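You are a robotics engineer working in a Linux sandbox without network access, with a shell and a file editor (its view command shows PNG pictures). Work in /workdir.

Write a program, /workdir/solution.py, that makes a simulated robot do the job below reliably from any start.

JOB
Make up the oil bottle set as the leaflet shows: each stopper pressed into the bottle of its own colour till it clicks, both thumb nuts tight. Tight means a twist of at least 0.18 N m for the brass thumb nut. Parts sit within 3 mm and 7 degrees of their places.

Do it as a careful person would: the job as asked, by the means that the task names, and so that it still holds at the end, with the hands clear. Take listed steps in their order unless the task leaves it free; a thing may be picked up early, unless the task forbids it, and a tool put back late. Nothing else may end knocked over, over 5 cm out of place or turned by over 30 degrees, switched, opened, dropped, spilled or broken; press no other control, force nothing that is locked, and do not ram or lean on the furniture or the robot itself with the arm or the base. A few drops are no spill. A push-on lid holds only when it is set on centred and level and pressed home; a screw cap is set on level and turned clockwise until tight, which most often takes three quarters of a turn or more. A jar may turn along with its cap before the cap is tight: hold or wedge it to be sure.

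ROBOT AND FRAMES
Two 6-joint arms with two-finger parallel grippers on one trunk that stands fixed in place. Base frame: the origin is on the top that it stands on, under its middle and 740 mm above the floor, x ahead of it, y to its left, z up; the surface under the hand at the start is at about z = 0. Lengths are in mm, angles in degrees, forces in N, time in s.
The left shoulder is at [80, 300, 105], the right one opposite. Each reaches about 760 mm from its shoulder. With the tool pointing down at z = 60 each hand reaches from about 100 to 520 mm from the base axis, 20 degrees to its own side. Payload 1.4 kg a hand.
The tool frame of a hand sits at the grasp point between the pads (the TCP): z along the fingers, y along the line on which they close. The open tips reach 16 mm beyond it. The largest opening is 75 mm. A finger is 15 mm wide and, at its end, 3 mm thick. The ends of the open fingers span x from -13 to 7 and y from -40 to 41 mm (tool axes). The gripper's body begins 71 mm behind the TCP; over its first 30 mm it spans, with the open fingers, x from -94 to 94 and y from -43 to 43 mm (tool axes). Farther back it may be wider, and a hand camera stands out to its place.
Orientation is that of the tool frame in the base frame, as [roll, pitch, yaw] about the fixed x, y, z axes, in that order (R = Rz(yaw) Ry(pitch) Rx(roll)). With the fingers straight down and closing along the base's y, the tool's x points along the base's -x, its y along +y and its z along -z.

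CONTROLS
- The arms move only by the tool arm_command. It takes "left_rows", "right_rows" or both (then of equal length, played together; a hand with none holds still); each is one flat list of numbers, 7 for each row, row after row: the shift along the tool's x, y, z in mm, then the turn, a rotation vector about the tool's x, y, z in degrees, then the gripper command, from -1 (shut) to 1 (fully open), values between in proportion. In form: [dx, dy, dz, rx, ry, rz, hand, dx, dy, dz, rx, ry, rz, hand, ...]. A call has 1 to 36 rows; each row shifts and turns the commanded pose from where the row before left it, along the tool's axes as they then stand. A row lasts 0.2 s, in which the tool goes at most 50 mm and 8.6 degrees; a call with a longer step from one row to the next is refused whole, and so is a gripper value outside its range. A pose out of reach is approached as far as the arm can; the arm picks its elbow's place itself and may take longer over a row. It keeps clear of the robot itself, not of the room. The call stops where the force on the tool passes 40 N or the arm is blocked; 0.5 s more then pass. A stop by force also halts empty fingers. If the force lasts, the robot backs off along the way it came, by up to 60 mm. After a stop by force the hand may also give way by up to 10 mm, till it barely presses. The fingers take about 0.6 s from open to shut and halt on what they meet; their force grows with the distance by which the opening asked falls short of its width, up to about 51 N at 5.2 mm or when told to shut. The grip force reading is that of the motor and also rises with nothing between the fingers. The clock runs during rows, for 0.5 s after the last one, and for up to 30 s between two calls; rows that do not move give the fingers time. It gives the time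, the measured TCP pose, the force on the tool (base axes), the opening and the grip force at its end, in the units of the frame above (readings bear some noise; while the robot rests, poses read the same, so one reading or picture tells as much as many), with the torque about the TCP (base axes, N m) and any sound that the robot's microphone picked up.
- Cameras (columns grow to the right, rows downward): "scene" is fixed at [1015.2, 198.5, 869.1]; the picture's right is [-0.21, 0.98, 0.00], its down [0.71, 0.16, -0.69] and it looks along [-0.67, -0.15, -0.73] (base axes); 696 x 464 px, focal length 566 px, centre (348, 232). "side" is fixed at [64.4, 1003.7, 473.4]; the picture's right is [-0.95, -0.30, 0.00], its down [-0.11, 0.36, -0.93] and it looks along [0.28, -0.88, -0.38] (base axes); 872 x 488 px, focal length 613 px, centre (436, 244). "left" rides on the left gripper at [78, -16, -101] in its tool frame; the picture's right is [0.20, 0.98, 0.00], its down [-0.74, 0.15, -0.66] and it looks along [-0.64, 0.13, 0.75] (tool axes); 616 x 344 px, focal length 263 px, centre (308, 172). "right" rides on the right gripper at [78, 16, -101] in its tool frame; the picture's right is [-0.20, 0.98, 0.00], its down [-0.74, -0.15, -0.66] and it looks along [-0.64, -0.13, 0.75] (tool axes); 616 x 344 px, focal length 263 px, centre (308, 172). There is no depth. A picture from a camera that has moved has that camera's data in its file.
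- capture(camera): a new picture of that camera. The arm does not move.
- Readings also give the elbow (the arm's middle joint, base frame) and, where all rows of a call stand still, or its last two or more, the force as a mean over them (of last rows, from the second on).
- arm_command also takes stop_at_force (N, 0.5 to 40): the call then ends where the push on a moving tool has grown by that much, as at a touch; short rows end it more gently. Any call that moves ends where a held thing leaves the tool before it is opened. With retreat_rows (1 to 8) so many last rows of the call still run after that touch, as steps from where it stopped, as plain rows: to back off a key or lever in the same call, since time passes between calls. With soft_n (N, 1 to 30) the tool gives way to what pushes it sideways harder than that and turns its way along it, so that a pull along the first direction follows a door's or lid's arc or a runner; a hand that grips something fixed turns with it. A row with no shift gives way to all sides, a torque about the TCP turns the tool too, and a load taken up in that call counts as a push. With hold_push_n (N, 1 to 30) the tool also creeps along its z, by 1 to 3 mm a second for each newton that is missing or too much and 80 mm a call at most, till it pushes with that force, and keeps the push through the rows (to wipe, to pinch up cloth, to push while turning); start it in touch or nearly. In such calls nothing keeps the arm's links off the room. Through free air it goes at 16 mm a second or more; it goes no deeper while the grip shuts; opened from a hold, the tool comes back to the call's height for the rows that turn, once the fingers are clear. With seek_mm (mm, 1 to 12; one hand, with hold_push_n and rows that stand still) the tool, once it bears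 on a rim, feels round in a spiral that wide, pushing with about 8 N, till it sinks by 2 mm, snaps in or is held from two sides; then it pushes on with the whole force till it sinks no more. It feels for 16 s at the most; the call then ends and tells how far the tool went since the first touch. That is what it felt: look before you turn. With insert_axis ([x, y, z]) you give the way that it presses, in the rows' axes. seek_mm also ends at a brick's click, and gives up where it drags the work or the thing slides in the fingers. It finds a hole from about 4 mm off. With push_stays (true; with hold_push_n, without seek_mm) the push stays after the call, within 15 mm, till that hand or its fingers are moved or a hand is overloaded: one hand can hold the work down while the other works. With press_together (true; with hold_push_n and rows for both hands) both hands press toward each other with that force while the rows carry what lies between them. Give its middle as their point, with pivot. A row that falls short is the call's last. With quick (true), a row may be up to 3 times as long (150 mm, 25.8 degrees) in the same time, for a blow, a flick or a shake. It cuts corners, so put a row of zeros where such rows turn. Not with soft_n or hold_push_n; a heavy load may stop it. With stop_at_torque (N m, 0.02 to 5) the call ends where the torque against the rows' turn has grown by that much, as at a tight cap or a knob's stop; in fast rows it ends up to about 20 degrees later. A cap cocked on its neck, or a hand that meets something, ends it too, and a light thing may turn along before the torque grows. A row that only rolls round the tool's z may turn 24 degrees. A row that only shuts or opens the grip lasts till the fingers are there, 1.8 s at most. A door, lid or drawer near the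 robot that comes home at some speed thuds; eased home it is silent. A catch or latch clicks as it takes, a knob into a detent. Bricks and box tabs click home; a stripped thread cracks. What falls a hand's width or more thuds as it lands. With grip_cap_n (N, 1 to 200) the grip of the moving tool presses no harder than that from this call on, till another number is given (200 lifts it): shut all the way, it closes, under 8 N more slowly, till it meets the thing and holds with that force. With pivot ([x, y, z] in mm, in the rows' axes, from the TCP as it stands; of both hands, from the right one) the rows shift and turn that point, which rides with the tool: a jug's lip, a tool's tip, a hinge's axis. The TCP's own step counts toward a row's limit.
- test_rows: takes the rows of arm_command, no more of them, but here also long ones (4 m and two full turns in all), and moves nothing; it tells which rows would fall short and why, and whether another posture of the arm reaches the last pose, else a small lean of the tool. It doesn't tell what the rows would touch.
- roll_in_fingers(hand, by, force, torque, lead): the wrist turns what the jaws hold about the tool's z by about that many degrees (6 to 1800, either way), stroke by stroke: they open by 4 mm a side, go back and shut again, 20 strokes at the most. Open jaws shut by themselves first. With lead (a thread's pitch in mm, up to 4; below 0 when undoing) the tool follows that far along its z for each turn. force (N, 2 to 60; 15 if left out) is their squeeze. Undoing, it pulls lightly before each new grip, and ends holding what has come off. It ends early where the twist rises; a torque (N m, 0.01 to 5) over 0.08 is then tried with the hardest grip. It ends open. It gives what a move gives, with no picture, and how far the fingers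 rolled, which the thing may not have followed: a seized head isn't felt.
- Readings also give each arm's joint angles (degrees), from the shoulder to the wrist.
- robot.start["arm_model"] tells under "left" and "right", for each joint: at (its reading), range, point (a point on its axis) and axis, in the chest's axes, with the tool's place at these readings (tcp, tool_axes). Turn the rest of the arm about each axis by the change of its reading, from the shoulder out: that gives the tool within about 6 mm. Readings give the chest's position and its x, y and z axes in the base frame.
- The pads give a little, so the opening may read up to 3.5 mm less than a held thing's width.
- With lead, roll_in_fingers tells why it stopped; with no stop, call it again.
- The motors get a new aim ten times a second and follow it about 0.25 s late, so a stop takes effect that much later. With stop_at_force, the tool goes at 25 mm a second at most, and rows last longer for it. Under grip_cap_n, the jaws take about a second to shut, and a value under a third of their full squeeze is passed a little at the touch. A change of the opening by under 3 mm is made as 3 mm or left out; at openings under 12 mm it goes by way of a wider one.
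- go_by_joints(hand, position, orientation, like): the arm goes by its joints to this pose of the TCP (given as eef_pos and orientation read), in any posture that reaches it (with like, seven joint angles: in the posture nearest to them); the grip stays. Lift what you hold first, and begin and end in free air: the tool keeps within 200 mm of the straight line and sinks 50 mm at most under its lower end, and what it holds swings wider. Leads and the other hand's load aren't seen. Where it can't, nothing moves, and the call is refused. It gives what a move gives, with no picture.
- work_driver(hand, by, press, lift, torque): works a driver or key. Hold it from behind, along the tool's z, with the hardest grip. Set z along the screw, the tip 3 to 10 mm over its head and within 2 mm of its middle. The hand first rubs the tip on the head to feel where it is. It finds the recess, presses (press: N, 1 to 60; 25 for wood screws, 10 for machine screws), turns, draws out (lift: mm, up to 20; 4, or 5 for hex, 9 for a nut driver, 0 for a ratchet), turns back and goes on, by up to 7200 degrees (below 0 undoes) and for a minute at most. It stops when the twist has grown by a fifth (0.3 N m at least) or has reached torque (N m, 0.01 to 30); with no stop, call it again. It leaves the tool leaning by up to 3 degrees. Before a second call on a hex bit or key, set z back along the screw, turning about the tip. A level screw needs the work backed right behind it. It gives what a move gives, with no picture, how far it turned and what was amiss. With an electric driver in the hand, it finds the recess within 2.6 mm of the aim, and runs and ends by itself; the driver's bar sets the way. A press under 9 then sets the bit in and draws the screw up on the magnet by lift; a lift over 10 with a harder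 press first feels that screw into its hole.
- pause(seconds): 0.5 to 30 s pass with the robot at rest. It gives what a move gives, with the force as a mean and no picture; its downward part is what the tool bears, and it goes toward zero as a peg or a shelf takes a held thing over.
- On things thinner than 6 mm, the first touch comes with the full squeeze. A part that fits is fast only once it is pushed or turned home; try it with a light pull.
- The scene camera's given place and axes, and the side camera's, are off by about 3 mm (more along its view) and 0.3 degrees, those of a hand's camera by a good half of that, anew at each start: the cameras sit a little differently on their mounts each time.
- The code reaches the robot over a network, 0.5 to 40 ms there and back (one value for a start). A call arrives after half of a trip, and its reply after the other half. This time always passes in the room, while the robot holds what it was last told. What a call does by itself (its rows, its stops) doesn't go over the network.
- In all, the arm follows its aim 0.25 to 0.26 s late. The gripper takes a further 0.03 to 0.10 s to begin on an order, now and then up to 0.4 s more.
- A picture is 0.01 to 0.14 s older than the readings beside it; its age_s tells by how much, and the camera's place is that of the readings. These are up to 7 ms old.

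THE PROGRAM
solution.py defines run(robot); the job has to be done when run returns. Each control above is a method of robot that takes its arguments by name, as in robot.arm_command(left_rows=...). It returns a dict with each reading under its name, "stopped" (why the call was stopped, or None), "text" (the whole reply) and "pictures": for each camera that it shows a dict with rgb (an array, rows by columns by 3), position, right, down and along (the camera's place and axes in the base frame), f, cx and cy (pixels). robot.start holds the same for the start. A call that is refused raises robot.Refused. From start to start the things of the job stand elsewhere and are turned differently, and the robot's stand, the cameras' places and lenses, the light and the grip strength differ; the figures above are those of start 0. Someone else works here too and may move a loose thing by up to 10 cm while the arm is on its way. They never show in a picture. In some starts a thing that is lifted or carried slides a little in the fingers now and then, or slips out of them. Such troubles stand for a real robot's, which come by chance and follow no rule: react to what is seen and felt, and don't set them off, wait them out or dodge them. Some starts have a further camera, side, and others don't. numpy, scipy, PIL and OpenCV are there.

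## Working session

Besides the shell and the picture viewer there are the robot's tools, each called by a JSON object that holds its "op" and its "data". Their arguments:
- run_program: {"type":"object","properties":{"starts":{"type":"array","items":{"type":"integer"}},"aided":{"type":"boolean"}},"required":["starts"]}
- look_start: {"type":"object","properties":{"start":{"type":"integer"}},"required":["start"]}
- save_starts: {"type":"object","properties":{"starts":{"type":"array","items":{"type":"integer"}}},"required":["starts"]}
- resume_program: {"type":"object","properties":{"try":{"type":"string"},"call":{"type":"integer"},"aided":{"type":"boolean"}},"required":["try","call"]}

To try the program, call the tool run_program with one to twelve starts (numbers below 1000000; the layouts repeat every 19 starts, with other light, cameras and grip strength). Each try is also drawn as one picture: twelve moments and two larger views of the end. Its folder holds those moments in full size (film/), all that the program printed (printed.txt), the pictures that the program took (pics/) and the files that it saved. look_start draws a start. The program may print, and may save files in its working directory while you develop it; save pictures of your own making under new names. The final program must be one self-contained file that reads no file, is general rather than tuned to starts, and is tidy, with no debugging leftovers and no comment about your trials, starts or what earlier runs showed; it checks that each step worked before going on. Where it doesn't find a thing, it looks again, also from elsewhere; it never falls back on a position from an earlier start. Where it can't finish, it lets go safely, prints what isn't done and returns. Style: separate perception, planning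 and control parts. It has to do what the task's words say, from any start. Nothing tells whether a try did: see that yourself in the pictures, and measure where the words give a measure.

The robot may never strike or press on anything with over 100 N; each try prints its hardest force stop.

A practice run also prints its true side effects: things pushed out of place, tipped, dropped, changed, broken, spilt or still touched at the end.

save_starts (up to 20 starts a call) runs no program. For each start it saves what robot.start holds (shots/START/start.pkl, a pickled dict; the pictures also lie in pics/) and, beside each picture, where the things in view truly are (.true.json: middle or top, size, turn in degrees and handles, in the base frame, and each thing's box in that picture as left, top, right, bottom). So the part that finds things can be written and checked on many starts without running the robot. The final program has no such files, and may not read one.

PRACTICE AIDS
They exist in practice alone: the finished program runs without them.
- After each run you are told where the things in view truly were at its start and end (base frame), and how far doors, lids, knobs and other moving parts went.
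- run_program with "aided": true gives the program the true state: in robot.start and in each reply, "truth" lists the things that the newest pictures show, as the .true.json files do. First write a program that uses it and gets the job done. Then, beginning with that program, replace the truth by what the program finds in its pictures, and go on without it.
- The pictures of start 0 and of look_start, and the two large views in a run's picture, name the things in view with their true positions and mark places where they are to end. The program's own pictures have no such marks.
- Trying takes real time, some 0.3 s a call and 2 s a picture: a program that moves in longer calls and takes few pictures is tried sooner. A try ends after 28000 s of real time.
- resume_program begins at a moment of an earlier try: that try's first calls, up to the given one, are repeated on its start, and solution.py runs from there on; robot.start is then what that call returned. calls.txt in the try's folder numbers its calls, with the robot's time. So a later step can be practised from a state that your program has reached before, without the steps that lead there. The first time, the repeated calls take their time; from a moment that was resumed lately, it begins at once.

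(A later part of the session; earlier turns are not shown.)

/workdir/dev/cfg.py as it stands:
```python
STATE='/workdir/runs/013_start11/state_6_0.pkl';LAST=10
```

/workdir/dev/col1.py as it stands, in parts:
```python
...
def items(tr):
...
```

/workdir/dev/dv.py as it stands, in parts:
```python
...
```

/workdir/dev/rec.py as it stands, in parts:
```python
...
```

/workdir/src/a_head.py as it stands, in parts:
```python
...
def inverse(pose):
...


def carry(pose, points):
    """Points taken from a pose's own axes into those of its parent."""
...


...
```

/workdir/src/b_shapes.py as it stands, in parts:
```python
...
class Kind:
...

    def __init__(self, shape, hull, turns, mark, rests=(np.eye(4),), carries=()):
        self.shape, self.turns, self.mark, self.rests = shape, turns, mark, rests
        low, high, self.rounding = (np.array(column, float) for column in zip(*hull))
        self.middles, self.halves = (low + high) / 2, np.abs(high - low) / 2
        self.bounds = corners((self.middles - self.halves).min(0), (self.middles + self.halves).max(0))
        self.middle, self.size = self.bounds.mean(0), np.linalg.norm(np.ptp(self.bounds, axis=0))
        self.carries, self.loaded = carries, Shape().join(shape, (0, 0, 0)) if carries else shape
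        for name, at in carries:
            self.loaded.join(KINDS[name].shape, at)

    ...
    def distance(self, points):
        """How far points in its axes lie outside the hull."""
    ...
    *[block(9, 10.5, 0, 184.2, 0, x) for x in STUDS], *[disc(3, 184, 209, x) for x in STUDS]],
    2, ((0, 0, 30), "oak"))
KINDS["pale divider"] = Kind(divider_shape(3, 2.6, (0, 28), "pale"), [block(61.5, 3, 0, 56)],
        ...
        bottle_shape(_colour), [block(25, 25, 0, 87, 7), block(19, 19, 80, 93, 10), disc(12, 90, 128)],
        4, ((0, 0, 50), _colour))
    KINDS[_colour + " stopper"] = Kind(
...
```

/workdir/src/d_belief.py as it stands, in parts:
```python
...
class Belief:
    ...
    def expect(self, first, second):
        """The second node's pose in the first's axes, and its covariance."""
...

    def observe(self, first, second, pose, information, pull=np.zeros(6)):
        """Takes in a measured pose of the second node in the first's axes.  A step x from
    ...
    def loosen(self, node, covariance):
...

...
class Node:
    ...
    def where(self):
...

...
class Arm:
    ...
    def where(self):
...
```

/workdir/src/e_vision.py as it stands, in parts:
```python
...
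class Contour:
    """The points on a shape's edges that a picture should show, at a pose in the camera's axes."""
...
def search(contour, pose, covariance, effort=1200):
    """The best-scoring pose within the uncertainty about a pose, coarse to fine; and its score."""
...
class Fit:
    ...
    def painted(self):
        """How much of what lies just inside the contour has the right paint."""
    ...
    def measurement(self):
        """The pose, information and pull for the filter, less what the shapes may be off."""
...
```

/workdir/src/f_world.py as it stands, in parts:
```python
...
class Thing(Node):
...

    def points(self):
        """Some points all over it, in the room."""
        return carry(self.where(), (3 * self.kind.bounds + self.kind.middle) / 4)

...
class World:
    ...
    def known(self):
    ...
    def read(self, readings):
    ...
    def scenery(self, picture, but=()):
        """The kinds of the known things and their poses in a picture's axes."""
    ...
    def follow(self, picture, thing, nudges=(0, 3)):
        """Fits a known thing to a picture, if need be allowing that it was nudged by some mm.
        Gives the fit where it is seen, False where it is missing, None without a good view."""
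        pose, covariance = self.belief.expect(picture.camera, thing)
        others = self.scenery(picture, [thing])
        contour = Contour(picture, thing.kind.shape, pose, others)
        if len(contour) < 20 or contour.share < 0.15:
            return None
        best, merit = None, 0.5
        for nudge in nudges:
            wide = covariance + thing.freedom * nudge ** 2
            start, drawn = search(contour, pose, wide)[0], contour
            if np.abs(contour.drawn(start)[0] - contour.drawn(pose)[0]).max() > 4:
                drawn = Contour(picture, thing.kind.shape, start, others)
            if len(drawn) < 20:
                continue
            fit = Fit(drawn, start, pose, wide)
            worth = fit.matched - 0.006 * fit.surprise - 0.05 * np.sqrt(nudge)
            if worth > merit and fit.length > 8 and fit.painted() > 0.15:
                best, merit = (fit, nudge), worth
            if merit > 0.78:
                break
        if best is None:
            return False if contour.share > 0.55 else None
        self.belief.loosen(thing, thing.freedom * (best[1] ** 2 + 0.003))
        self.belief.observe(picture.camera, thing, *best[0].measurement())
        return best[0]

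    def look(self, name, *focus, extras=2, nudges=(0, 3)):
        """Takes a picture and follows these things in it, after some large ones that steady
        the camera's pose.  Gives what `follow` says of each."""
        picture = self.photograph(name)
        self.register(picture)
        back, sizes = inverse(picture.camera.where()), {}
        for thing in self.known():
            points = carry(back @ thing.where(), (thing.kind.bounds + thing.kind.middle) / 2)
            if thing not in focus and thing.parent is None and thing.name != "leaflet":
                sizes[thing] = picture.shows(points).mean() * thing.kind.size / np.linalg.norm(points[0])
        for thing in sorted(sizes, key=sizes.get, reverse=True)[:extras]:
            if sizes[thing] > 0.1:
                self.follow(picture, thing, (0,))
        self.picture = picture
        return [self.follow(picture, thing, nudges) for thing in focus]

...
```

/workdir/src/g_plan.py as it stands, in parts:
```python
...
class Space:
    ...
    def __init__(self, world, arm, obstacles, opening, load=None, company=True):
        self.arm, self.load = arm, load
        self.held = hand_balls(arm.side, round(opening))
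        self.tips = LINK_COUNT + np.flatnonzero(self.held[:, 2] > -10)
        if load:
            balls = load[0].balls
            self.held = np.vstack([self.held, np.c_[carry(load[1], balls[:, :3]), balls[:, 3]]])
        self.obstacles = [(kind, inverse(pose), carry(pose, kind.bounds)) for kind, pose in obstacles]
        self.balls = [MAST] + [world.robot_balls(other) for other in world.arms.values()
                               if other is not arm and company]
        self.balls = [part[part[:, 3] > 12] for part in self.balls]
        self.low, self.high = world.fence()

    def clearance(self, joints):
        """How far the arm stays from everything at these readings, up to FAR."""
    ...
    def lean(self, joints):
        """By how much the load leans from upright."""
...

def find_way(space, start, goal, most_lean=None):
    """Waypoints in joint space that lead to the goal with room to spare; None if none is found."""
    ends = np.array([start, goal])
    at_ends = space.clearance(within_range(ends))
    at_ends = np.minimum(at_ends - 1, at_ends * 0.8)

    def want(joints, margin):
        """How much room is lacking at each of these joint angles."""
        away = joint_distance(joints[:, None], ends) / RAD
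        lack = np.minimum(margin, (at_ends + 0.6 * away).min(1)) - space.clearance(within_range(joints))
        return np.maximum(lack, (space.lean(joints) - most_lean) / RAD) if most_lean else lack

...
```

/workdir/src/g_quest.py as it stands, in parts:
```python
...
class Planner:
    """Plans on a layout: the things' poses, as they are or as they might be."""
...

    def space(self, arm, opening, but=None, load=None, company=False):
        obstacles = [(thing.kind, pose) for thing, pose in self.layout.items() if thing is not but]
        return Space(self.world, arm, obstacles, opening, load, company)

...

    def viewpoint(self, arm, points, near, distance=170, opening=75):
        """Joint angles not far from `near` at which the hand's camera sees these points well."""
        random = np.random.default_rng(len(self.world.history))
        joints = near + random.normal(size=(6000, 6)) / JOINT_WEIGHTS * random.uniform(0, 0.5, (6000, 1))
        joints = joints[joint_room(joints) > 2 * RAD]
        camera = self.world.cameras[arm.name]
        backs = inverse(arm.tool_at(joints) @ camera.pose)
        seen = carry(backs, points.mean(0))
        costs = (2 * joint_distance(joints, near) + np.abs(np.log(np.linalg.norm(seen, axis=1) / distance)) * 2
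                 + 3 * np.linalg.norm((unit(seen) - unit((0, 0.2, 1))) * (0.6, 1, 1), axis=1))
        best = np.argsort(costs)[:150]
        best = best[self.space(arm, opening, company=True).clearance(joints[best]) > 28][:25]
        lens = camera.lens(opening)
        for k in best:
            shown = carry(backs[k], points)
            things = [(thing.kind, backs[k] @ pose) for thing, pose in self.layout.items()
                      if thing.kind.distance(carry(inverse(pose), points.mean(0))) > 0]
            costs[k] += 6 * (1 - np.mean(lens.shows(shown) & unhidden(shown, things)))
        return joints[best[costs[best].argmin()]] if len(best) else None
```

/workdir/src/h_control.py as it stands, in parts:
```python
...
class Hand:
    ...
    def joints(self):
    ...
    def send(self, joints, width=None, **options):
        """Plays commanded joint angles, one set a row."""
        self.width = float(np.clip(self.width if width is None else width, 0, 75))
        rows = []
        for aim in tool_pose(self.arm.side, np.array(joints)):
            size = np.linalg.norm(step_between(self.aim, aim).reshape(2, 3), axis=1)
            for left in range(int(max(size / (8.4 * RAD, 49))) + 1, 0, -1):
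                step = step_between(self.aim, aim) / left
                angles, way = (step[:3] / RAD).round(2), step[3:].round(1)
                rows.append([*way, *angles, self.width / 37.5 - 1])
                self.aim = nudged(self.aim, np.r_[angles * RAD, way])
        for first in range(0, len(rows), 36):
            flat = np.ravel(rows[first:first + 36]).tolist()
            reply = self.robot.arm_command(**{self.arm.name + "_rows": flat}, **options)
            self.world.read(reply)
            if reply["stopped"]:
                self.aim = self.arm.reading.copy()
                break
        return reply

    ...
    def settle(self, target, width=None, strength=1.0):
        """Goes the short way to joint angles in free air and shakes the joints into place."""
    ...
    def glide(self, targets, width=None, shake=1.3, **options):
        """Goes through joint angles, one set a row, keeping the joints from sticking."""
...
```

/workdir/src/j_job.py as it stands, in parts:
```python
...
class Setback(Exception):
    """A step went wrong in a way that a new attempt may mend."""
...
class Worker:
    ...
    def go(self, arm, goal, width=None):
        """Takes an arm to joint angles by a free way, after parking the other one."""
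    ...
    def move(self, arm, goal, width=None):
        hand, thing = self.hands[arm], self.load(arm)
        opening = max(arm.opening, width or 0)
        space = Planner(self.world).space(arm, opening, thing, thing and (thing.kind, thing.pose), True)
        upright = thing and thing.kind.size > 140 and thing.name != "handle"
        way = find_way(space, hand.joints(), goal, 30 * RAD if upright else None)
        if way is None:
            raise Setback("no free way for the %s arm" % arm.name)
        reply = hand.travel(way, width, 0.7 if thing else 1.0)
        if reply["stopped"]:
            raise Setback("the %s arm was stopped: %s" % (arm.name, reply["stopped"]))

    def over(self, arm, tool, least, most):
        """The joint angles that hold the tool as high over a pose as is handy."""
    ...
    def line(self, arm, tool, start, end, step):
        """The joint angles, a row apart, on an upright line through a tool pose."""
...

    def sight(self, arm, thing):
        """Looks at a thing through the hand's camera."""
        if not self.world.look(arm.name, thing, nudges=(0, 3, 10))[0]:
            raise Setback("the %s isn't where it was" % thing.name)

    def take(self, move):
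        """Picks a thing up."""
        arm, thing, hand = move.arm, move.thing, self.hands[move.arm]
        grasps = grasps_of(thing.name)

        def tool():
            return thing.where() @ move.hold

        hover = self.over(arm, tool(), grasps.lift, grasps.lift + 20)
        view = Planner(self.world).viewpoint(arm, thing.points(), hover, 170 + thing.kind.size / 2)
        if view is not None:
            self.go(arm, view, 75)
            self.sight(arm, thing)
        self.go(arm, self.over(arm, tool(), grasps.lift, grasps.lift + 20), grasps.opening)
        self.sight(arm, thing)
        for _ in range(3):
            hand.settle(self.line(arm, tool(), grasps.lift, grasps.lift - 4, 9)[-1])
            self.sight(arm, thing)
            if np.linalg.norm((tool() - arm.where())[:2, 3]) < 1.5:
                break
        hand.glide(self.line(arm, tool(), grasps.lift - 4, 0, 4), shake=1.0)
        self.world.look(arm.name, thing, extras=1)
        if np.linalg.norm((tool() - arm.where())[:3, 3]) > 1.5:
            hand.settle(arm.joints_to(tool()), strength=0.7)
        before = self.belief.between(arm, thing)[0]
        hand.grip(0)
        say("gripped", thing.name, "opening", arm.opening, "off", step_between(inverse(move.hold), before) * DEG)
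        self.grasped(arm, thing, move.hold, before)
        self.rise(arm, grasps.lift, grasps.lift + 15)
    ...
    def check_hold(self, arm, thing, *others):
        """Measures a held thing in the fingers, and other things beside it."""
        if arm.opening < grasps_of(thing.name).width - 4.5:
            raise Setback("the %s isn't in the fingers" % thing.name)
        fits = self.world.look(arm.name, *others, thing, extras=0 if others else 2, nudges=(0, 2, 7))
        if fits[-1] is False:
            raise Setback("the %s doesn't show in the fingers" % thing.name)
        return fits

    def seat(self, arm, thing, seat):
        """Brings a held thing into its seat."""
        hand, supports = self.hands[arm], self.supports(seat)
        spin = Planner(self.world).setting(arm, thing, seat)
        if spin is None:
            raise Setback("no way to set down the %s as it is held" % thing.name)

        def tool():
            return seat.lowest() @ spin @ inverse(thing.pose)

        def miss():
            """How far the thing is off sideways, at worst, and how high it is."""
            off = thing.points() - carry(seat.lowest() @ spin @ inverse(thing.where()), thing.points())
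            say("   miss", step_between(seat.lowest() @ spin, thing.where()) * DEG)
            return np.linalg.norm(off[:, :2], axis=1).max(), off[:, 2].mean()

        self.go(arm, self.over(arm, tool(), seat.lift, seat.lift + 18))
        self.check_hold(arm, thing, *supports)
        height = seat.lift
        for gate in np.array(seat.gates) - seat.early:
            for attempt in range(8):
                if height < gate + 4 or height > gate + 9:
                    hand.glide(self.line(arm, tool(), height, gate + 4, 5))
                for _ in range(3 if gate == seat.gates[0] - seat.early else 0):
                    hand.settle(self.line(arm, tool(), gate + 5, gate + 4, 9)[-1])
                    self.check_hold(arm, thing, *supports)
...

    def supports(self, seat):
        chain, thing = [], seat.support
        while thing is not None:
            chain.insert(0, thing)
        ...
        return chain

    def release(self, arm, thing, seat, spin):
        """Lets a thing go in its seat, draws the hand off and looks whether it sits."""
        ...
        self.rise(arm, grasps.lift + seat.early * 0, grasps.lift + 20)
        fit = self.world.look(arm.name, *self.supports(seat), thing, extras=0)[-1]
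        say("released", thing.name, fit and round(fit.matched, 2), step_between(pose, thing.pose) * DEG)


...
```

```bash
cd /workdir && python3 - <<'E'
p='src/f_world.py';s=open(p).read()
a=s.index('        pose, covariance = self.belief.expect(picture.camera, thing)\n        others');b=s.index('    def look(')
s=s[:a]+'''        pose, covariance = self.belief.expect(picture.camera, thing)
        riders = [other for other in self.known() if thing in other.carriers()]
        still = self.scenery(picture, [thing, *riders])

        def contour_at(place):
            change = place @ inverse(thing.where())
            others = still + [(rider.kind, change @ rider.where()) for rider in riders]
            return Contour(picture, thing.kind.shape, place, others)

        contour = contour_at(pose)
        if len(contour) < 20 or contour.share < 0.12:
            return None
        best, merit = None, 0.5
        for nudge in nudges:
            wide = covariance + thing.freedom * nudge ** 2
            start, drawn = search(contour, pose, wide, 1200 + 60 * nudge)[0], contour
            if np.abs(contour.drawn(start)[0] - contour.drawn(pose)[0]).max() > 4:
                drawn = contour_at(start)
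            if len(drawn) < 20:
                continue
            fit = Fit(drawn, start, pose, wide)
            worth = fit.matched - 0.006 * fit.surprise - 0.05 * np.log1p(nudge) * 1.2
            if worth > merit and fit.length > 8 + nudge and fit.painted() > 0.15:
                best, merit = (fit, nudge), worth
            if merit > 0.75:
                break
        if best is None:
            return False if contour.share > 0.45 else None
        self.belief.loosen(thing, thing.freedom * (best[1] ** 2 + 0.003))
        self.belief.observe(picture.camera, thing, *best[0].measurement())
        return best[0]

'''+s[b:]
s=s.replace('''    def points(self):
''','''    def carriers(self):
        """The things that it rests on or in, from the lowest up."""
        return self.parent.carriers() + [self.parent] if isinstance(self.parent, Thing) else []

    def points(self):
''')
open(p,'w').write(s)
p='src/g_quest.py';s=open(p).read()
s=s.replace('def viewpoint(self, arm, points, near, distance=170, opening=75):','def viewpoint(self, arm, points, near, distance, opening=75, held=None):')
s=s.replace('''        best = np.argsort(costs)[:150]
        best = best[self.space(arm, opening, company=True).clearance(joints[best]) > 28][:25]
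        lens = camera.lens(opening)
''','''        space = self.space(arm, opening, held, True)
        if space.most_lean:
            costs += 9 * (space.lean(joints) > space.most_lean - 3 * RAD)
        best = np.argsort(costs)[:250]
        best = best[space.clearance(joints[best]) > 32][:25]
        lens = camera.lens(opening)
''')
s=s.replace('''            things = [(thing.kind, backs[k] @ pose) for thing, pose in self.layout.items()
                      if thing.kind.distance(carry(inverse(pose), points.mean(0))) > 0]
''','''            things = [(thing.kind, inverse(camera.pose) @ held.pose if thing is held else backs[k] @ pose)
                      for thing, pose in self.layout.items()
                      if np.median(thing.kind.distance(carry(inverse(pose), points))) > 2]
''')
s=s.replace('''    def space(self, arm, opening, but=None, load=None, company=False):
        obstacles = [(thing.kind, pose) for thing, pose in self.layout.items() if thing is not but]
''','''    def space(self, arm, opening, but=None, company=False):
        """An arm's room among all things but one; in company, with what it holds and the other arm."""
        obstacles = [(thing.kind, pose) for thing, pose in self.layout.items()
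                     if thing is not but and but not in thing.carriers()]
        load = (but.kind, but.pose) if company and but else None
''')
open(p,'w').write(s)
p='src/g_plan.py';s=open(p).read()
s=s.replace('''        self.arm, self.load = arm, load
''','''        self.arm, self.load = arm, load
        self.most_lean = load[0].most_lean * RAD if load else 0
''').replace('def find_way(space, start, goal, most_lean=None):','def find_way(space, start, goal):').replace("return np.maximum(lack, (space.lean(joints) - most_lean) / RAD) if most_lean else lack","return np.maximum(lack, (space.lean(joints) - space.most_lean) / RAD) if space.most_lean else lack")
open(p,'w').write(s)
p='src/b_shapes.py';s=open(p).read()
s=s.replace('rests=(np.eye(4),), carries=()):\n        self.shape, self.turns, self.mark, self.rests = shape, turns, mark, rests','rests=(np.eye(4),), carries=(), most_lean=0):\n        self.shape, self.turns, self.mark, self.rests = shape, turns, mark, rests\n        self.most_lean = most_lean')
s=s.replace('2, ((0, 0, 30), "oak"))','2, ((0, 0, 30), "oak"), most_lean=15)').replace('4, ((0, 0, 50), _colour))','4, ((0, 0, 50), _colour), most_lean=35)')
open(p,'w').write(s)
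p='src/h_control.py';s=open(p).read()
s=s.replace('''            if reply["stopped"]:
                self.aim''','''            if "out of reach" in reply["text"]:
                reply["stopped"] = reply["stopped"] or "out of reach"
            if reply["stopped"]:
                self.aim''')
open(p,'w').write(s)
p='src/j_job.py';s=open(p).read()
s=s.replace('''        space = Planner(self.world).space(arm, opening, thing, thing and (thing.kind, thing.pose), True)
        upright = thing and thing.kind.size > 140 and thing.name != "handle"
        way = find_way(space, hand.joints(), goal, 30 * RAD if upright else None)
''','''        way = find_way(Planner(self.world).space(arm, opening, thing, True), hand.joints(), goal)
''')
a=s.index('    def sight(');b=s.index('    def take(')
s=s[:a]+'''    def sight(self, arm, *things, nudges=(0, 3, 10)):
        """Looks at things through the hand's camera, and through the others at what it misses."""
        fits = self.world.look(arm.name, *things, extras=max(0, 3 - len(things)), nudges=nudges)
        missed = [thing for thing, fit in zip(things, fits) if not fit]
        for name in self.world.cameras:
            if missed and name != arm.name:
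                fits = self.world.look(name, *missed, extras=1, nudges=nudges)
                missed = [thing for thing, fit in zip(missed, fits) if not fit]
        return missed

    def approach(self, arm, goal, thing, width=None):
        """Goes to the joint angles that `goal` gives, with a look at a thing on the way there."""
        held = self.load(arm)
        view = Planner(self.world).viewpoint(arm, thing.points(), goal(), 170 + thing.kind.size / 2,
                                             arm.opening if held else 75, held)
        if view is not None:
            self.go(arm, view, None if held else 75)
            if thing in self.sight(arm, *thing.carriers(), thing, nudges=(0, 3, 12, 45)):
                raise Setback("the %s isn't where it was" % thing.name)
        self.go(arm, goal(), width)

'''+s[b:]
a=s.index('        hover = self.over(arm, tool(), grasps.lift');b=s.index('        hand.glide(self.line(arm, tool(), grasps.lift - 4, 0, 4)')
s=s[:a]+'''        self.approach(arm, lambda: self.over(arm, tool(), grasps.lift, grasps.lift + 20), thing,
                      grasps.opening)
        for attempt in range(4):
            if self.sight(arm, thing):
                raise Setback("the %s isn't where it was" % thing.name)
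            if attempt and np.linalg.norm((tool() - arm.where())[:2, 3]) < 1.5:
                break
            hand.settle(self.line(arm, tool(), grasps.lift, grasps.lift - 4, 9)[-1])
'''+s[b:]
s=s.replace('''        fits = self.world.look(arm.name, *others, thing, extras=0 if others else 2, nudges=(0, 2, 7))
        if fits[-1] is False:
            raise Setback("the %s doesn't show in the fingers" % thing.name)
        return fits
''','''        missed = self.sight(arm, *others, thing, nudges=(0, 2, 7))
        if others and set(others) <= set(missed):
            raise Setback("the %s isn't where it was" % others[-1].name)
''')
s=s.replace('''        self.go(arm, self.over(arm, tool(), seat.lift, seat.lift + 18))
''','''        self.approach(arm, lambda: self.over(arm, tool(), seat.lift, seat.lift + 18), seat.support)
''')
a=s.index('    def supports(');b=s.index('    def release(')
s=s[:a]+s[b:]
s=s.replace('hand, supports = self.hands[arm], self.supports(seat)','hand, supports = self.hands[arm], [*seat.support.carriers(), seat.support]').replace('*self.supports(seat), thing','*thing.carriers(), thing')
open(p,'w').write(s)
E
sed -i 's/pr3/pr2/' solution.py; echo "STATE='/workdir/runs/016_start11/state_32_1.pkl';LAST=10" > dev/cfg.py
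```

```text
(no output)
```

{"op": "resume_program", "data": {"try": "016_start11", "call": 32}}

```text
start 11: the program ran to its end; ended at 380 s after 211 calls; force stops 0; side effects: os blue bottle is still touched; picture: runs/021_start11/film.png
truly, at the start (base frame, mm): oak caddy middle [239.0, 10.0, 105.0], turned 80.0 degrees; pale divider middle [279.0, 232.0, 34.0], turned -76.0 degrees; dark divider middle [325.0, 244.0, 34.0], turned -76.0 degrees; oak handle middle [491.0, 310.0, 29.0], turned -85.0 degrees; green oil bottle middle [237.0, -351.0, 64.0], turned -1.0 degrees; cork drip collar middle [320.0, -333.0, 6.0], turned 170.0 degrees; black oil bottle middle [376.0, -156.0, 64.0], turned 148.0 degrees; cork drip collar middle [575.0, -209.0, 6.0], turned 136.0 degrees; white oil bottle middle [394.0, -250.0, 64.0], turned -87.0 degrees; cork drip collar middle [505.0, -426.0, 6.0], turned 26.0 degrees; blue oil bottle middle [577.0, -126.0, 64.0], turned 54.0 degrees; cork drip collar middle [286.0, -227.0, 6.0], turned 158.0 degrees; brass thumb nut middle [401.0, 487.0, 8.0], turned 8.0 degrees; brass thumb nut middle [175.0, 269.0, 8.0], turned -36.0 degrees; green stopper middle [191.0, 154.0, 13.0], turned 103.0 degrees; black stopper middle [452.0, 133.0, 14.0], turned 147.0 degrees
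truly, at the end (base frame, mm): oak caddy middle [239.0, 10.0, 105.0], turned 80.0 degrees; pale divider middle [240.0, 11.0, 38.0], turned -100.0 degrees; dark divider middle [239.0, 11.0, 38.0], turned -10.0 degrees; oak handle middle [491.0, 310.0, 29.0], turned -85.0 degrees; green oil bottle middle [205.0, -14.0, 74.0], turned 74.0 degrees; cork drip collar middle [320.0, -333.0, 6.0], turned 170.0 degrees; black oil bottle middle [213.0, 44.0, 74.0], turned 171.0 degrees; cork drip collar middle [575.0, -209.0, 6.0], turned 136.0 degrees; white oil bottle middle [394.0, -250.0, 64.0], turned -87.0 degrees; cork drip collar middle [505.0, -426.0, 6.0], turned 26.0 degrees; blue oil bottle middle [270.0, 48.0, 130.0], turned 131.0 degrees; cork drip collar middle [286.0, -227.0, 6.0], turned 158.0 degrees; brass thumb nut middle [401.0, 487.0, 8.0], turned 8.0 degrees; brass thumb nut middle [175.0, 269.0, 8.0], turned -36.0 degrees; green stopper middle [191.0, 154.0, 13.0], turned 103.0 degrees; black stopper middle [452.0, 133.0, 14.0], turned 147.0 degrees
```

```bash
cd /workdir && cat $(ls -d runs/* | tail -1)/say.txt | grep -v miss
```

```text
26 #32 p15 ['collar']
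26 #32 p15 == 1 dark divider left 1.7 [0.0 -10.0 0.0 34.0 0.0 55.7]
36 #42 p19 gripped dark divider opening 3.1 off [-0.1 0.1 -0.0 -1.0 -0.6 -0.8]
63 #55 p25   gate 56 height 46.1 force [0.8 -0.5 -0.4]
68 #58 p26   gate 36 height 27.0 force [1.2 -0.2 -0.8]
73 #61 p27   gate 28 height 18.9 force [-1.0 0.8 -1.4]
76 #63 p28   down 2.3 force [-0.2 0.5 2.5]
78 #66 p29 released dark divider 0.9 [0.0 0.0 -0.1 -0.3 -0.2 -0.2]
78 #66 p29 == 2 black bottle right 0.9 [-7.9 -29.3 -29.3 -1.6 0.9 115.2]
91 #76 p33 gripped black bottle opening 24.5 off [0.1 0.0 0.1 0.0 0.1 -0.8]
114 #92 p42   gate 56 height 56.6 force [0.4 -0.7 3.0]
125 #102 p47   gate 56 height 56.2 force [-0.2 -0.8 2.2]
137 #114 p54   gate 56 height 47.2 force [-0.6 -0.4 -1.5]
141 #117 p55   gate 36 height 28.2 force [0.0 -1.1 -3.0]
145 #119 p56   down 0.5 force [0.3 -0.6 -0.7]
147 #122 p57 released black bottle 0.72 [-0.2 -0.4 -0.1 -1.2 0.5 -0.3]
147 #122 p57 == 3 green bottle right 1.8 [2.6 -19.9 14.8 -1.6 -0.4 115.5]
160 #137 p63 gripped green bottle opening 24.5 off [0.3 0.2 0.0 -1.6 2.1 -1.5]
177 #147 p68   gate 56 height 43.9 force [0.4 -0.2 -1.4]
181 #149 p69   gate 36 height 25.4 force [-0.8 -0.5 -2.5]
185 #151 p70   down -0.8 force [0.6 0.2 1.5]
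188 #154 p71 released green bottle 0.71 [0.1 -0.0 -0.2 -0.4 -1.0 0.1]
188 #154 p71 == 4 blue bottle right 1.5 [10.5 -39.1 28.8 -1.8 -1.0 114.9]
198 #164 p75 gripped blue bottle opening 24.1 off [-0.3 0.5 -0.1 -2.2 -1.5 -3.2]
229 #188 p92   gate 56 height 57.3 force [0.2 0.2 3.4]
243 #198 p98   gate 56 height 58.0 force [-0.3 -1.8 2.5]
258 #208 p104   gate 56 height 58.3 force [-3.5 -3.1 -0.2]
268 #215 p108   gate 56 height 58.2 force [0.9 -1.0 2.8]
280 #222 p112   gate 56 height 58.2 force [0.5 -0.2 2.3]
289 #229 p116   gate 56 height 58.6 force [0.4 -1.3 2.9]
298 #236 p120   gate 56 height 58.5 force [-2.4 -3.3 1.2]
307 #243 p124   gate 56 height 58.4 force [-3.2 -3.1 -1.1]
307 #243 p124 SETBACK the blue bottle doesn't go in
```

```bash
cd /workdir; ls; wc -l src/*.py dev/*.py; cat dev/cfg.py; cat dev/pr2.py; cat dev/dbg.py; cat dev/lib.py
```

```text
dev
pics
runs
shots
solution.py
src
start0
v
   108 src/a_head.py
   317 src/b_shapes.py
   126 src/c_arm.py
   175 src/d_belief.py
   301 src/e_vision.py
   260 src/f_world.py
   134 src/g_plan.py
   159 src/g_quest.py
    77 src/h_control.py
   199 src/j_job.py
    67 dev/base0.py
    39 dev/boxpose.py
     1 dev/cfg.py
    47 dev/col1.py
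     7 dev/crop.py
    32 dev/dbg.py
    28 dev/det1.py
    19 dev/dv.py
    20 dev/err1.py
    30 dev/err2.py
    91 dev/fit1.py
    34 dev/fit2.py
    18 dev/fs1.py
    41 dev/fs2.py
    77 dev/fs3.py
    22 dev/fz1.py
    18 dev/fz2.py
    16 dev/g1.py
    19 dev/g2.py
    18 dev/g3.py
     8 dev/h1.py
    14 dev/kin0.py
    21 dev/lay.py
     3 dev/lib.py
    13 dev/m.py
    17 dev/mont.py
    12 dev/ortho.py
    11 dev/ov.py
    13 dev/pd1.py
    15 dev/plot.py
    24 dev/pr1.py
    26 dev/pr2.py
     7 dev/pr3.py
    24 dev/rec.py
    27 dev/rp.py
    13 dev/shapes1.py
    36 dev/shapes2.py
    12 dev/sv.py
     1 dev/tmp_paint.py
    13 dev/tr.py
  2810 total
STATE='/workdir/runs/016_start11/state_32_1.pkl';LAST=10
from dbg import *
import traceback
exec(open('/workdir/dev/cfg.py').read())
def run(robot):
    robot=wrap(robot)
    if STATE: k=load_state(STATE,robot);w=k.world;first=int(STATE.split('_')[-1][:-4])
    else:
        k=Worker(robot);w=k.world;first=0
        for h in k.hands.values():
            q=h.joints();q[1]-=25*RAD;h.travel([q,parking(h.arm.side)])
        for c in ['scene','side','left','right']:
            if c in w.cameras: w.inspect(c)
    say([t.name for t in w.things if not t.found])
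    for i,seat in list(enumerate(seats_of(w)))[first:LAST]:
        save_state(k,str(i))
        if i==6:
            for a in k.hands: k.park(a)
            for c in ['scene','side','left','right']:
                if c in w.cameras: w.inspect(c)
        ms=[Planner(w).direct(t,seat) for t in w.named(seat.name) if t.found and (t.parent is None or t.parent.name in('rack','rest'))]
        if not ms: continue
        m=min(ms,key=lambda m:m.cost)
        say('==',i,seat.name,m.arm.name,'%.1f'%m.cost,step_between(np.eye(4),m.hold@inverse(POINTING_DOWN))*DEG)
        if not np.isfinite(m.cost): continue
        try: k.take(m);sp=k.seat(m.arm,m.thing,seat);k.release(m.arm,m.thing,seat,sp)
        except Setback as e: say('SETBACK',e);break
from dv import *
import lib,os
from rec import Recorder
T0=time.time();S={'w':None,'r':None}
def fm(a): return '['+' '.join('%.1f'%v for v in a)+']' if isinstance(a,np.ndarray) else str(a)
def say(*a):
    with open('say.txt','a') as f: f.write('%d #%d p%d '%(time.time()-T0,S['r'].n,len(S['w'].history) if S['w'] else 0)+' '.join(fm(x) for x in a)+'\n')
lib.say=say;lib.DEG=DEG
_look=World.look
def look(s,name,*focus,**k):
    S['w']=s;r=_look(s,name,*focus,**k);p=s.picture;os.makedirs('ov',exist_ok=True);it=[]
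    for t,f in zip(focus,r):
        T=s.belief.between(p.camera,t)[0];it.append((Contour(p,t.kind.shape,T,s.scenery(p,[t])),T,(0,255,255) if f else (255,0,0)))
    im=overlay(p,it,2);cv2.putText(im,'p%d '%len(s.history)+' '.join('%s %s'%(t.name,'%.2f'%f.matched if f else f) for t,f in zip(focus,r)),(5,22),0,.7,(255,255,0),2)
    cv2.imwrite('ov/%d.jpg'%len(s.history),im[...,::-1],[1,85]);return r
World.look=look
def wrap(robot):
    S['r']=Recorder(robot);return S['r']
def save_state(k,name): 
    r=k.world.robot;k.world.robot=None;pic=k.world.__dict__.pop('picture',None)
    for h in k.hands.values(): h.robot=None
    kinds=[t.kind for t in k.world.things]
    for t in k.world.things: t.kind=None
    pickle.dump(k,open(f'state_{r.n}_{name}.pkl','wb'))
    for t,x in zip(k.world.things,kinds): t.kind=x
    k.world.robot=r;k.world.picture=pic
    for h in k.hands.values(): h.robot=r
def load_state(path,r):
    k=pickle.load(open(path,'rb'));k.world.robot=r;r.n=int(os.path.basename(path).split('_')[1]);S['w']=k.world
    for t in k.world.things: t.kind=KINDS[t.name]
    for h in k.hands.values(): h.robot=r
    return k
import glob,os
os.environ['OPENBLAS_NUM_THREADS']='1'
for _f in sorted(glob.glob('/workdir/src/[a-z]_*.py')): exec(compile(open(_f).read(),_f,'exec'))
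```

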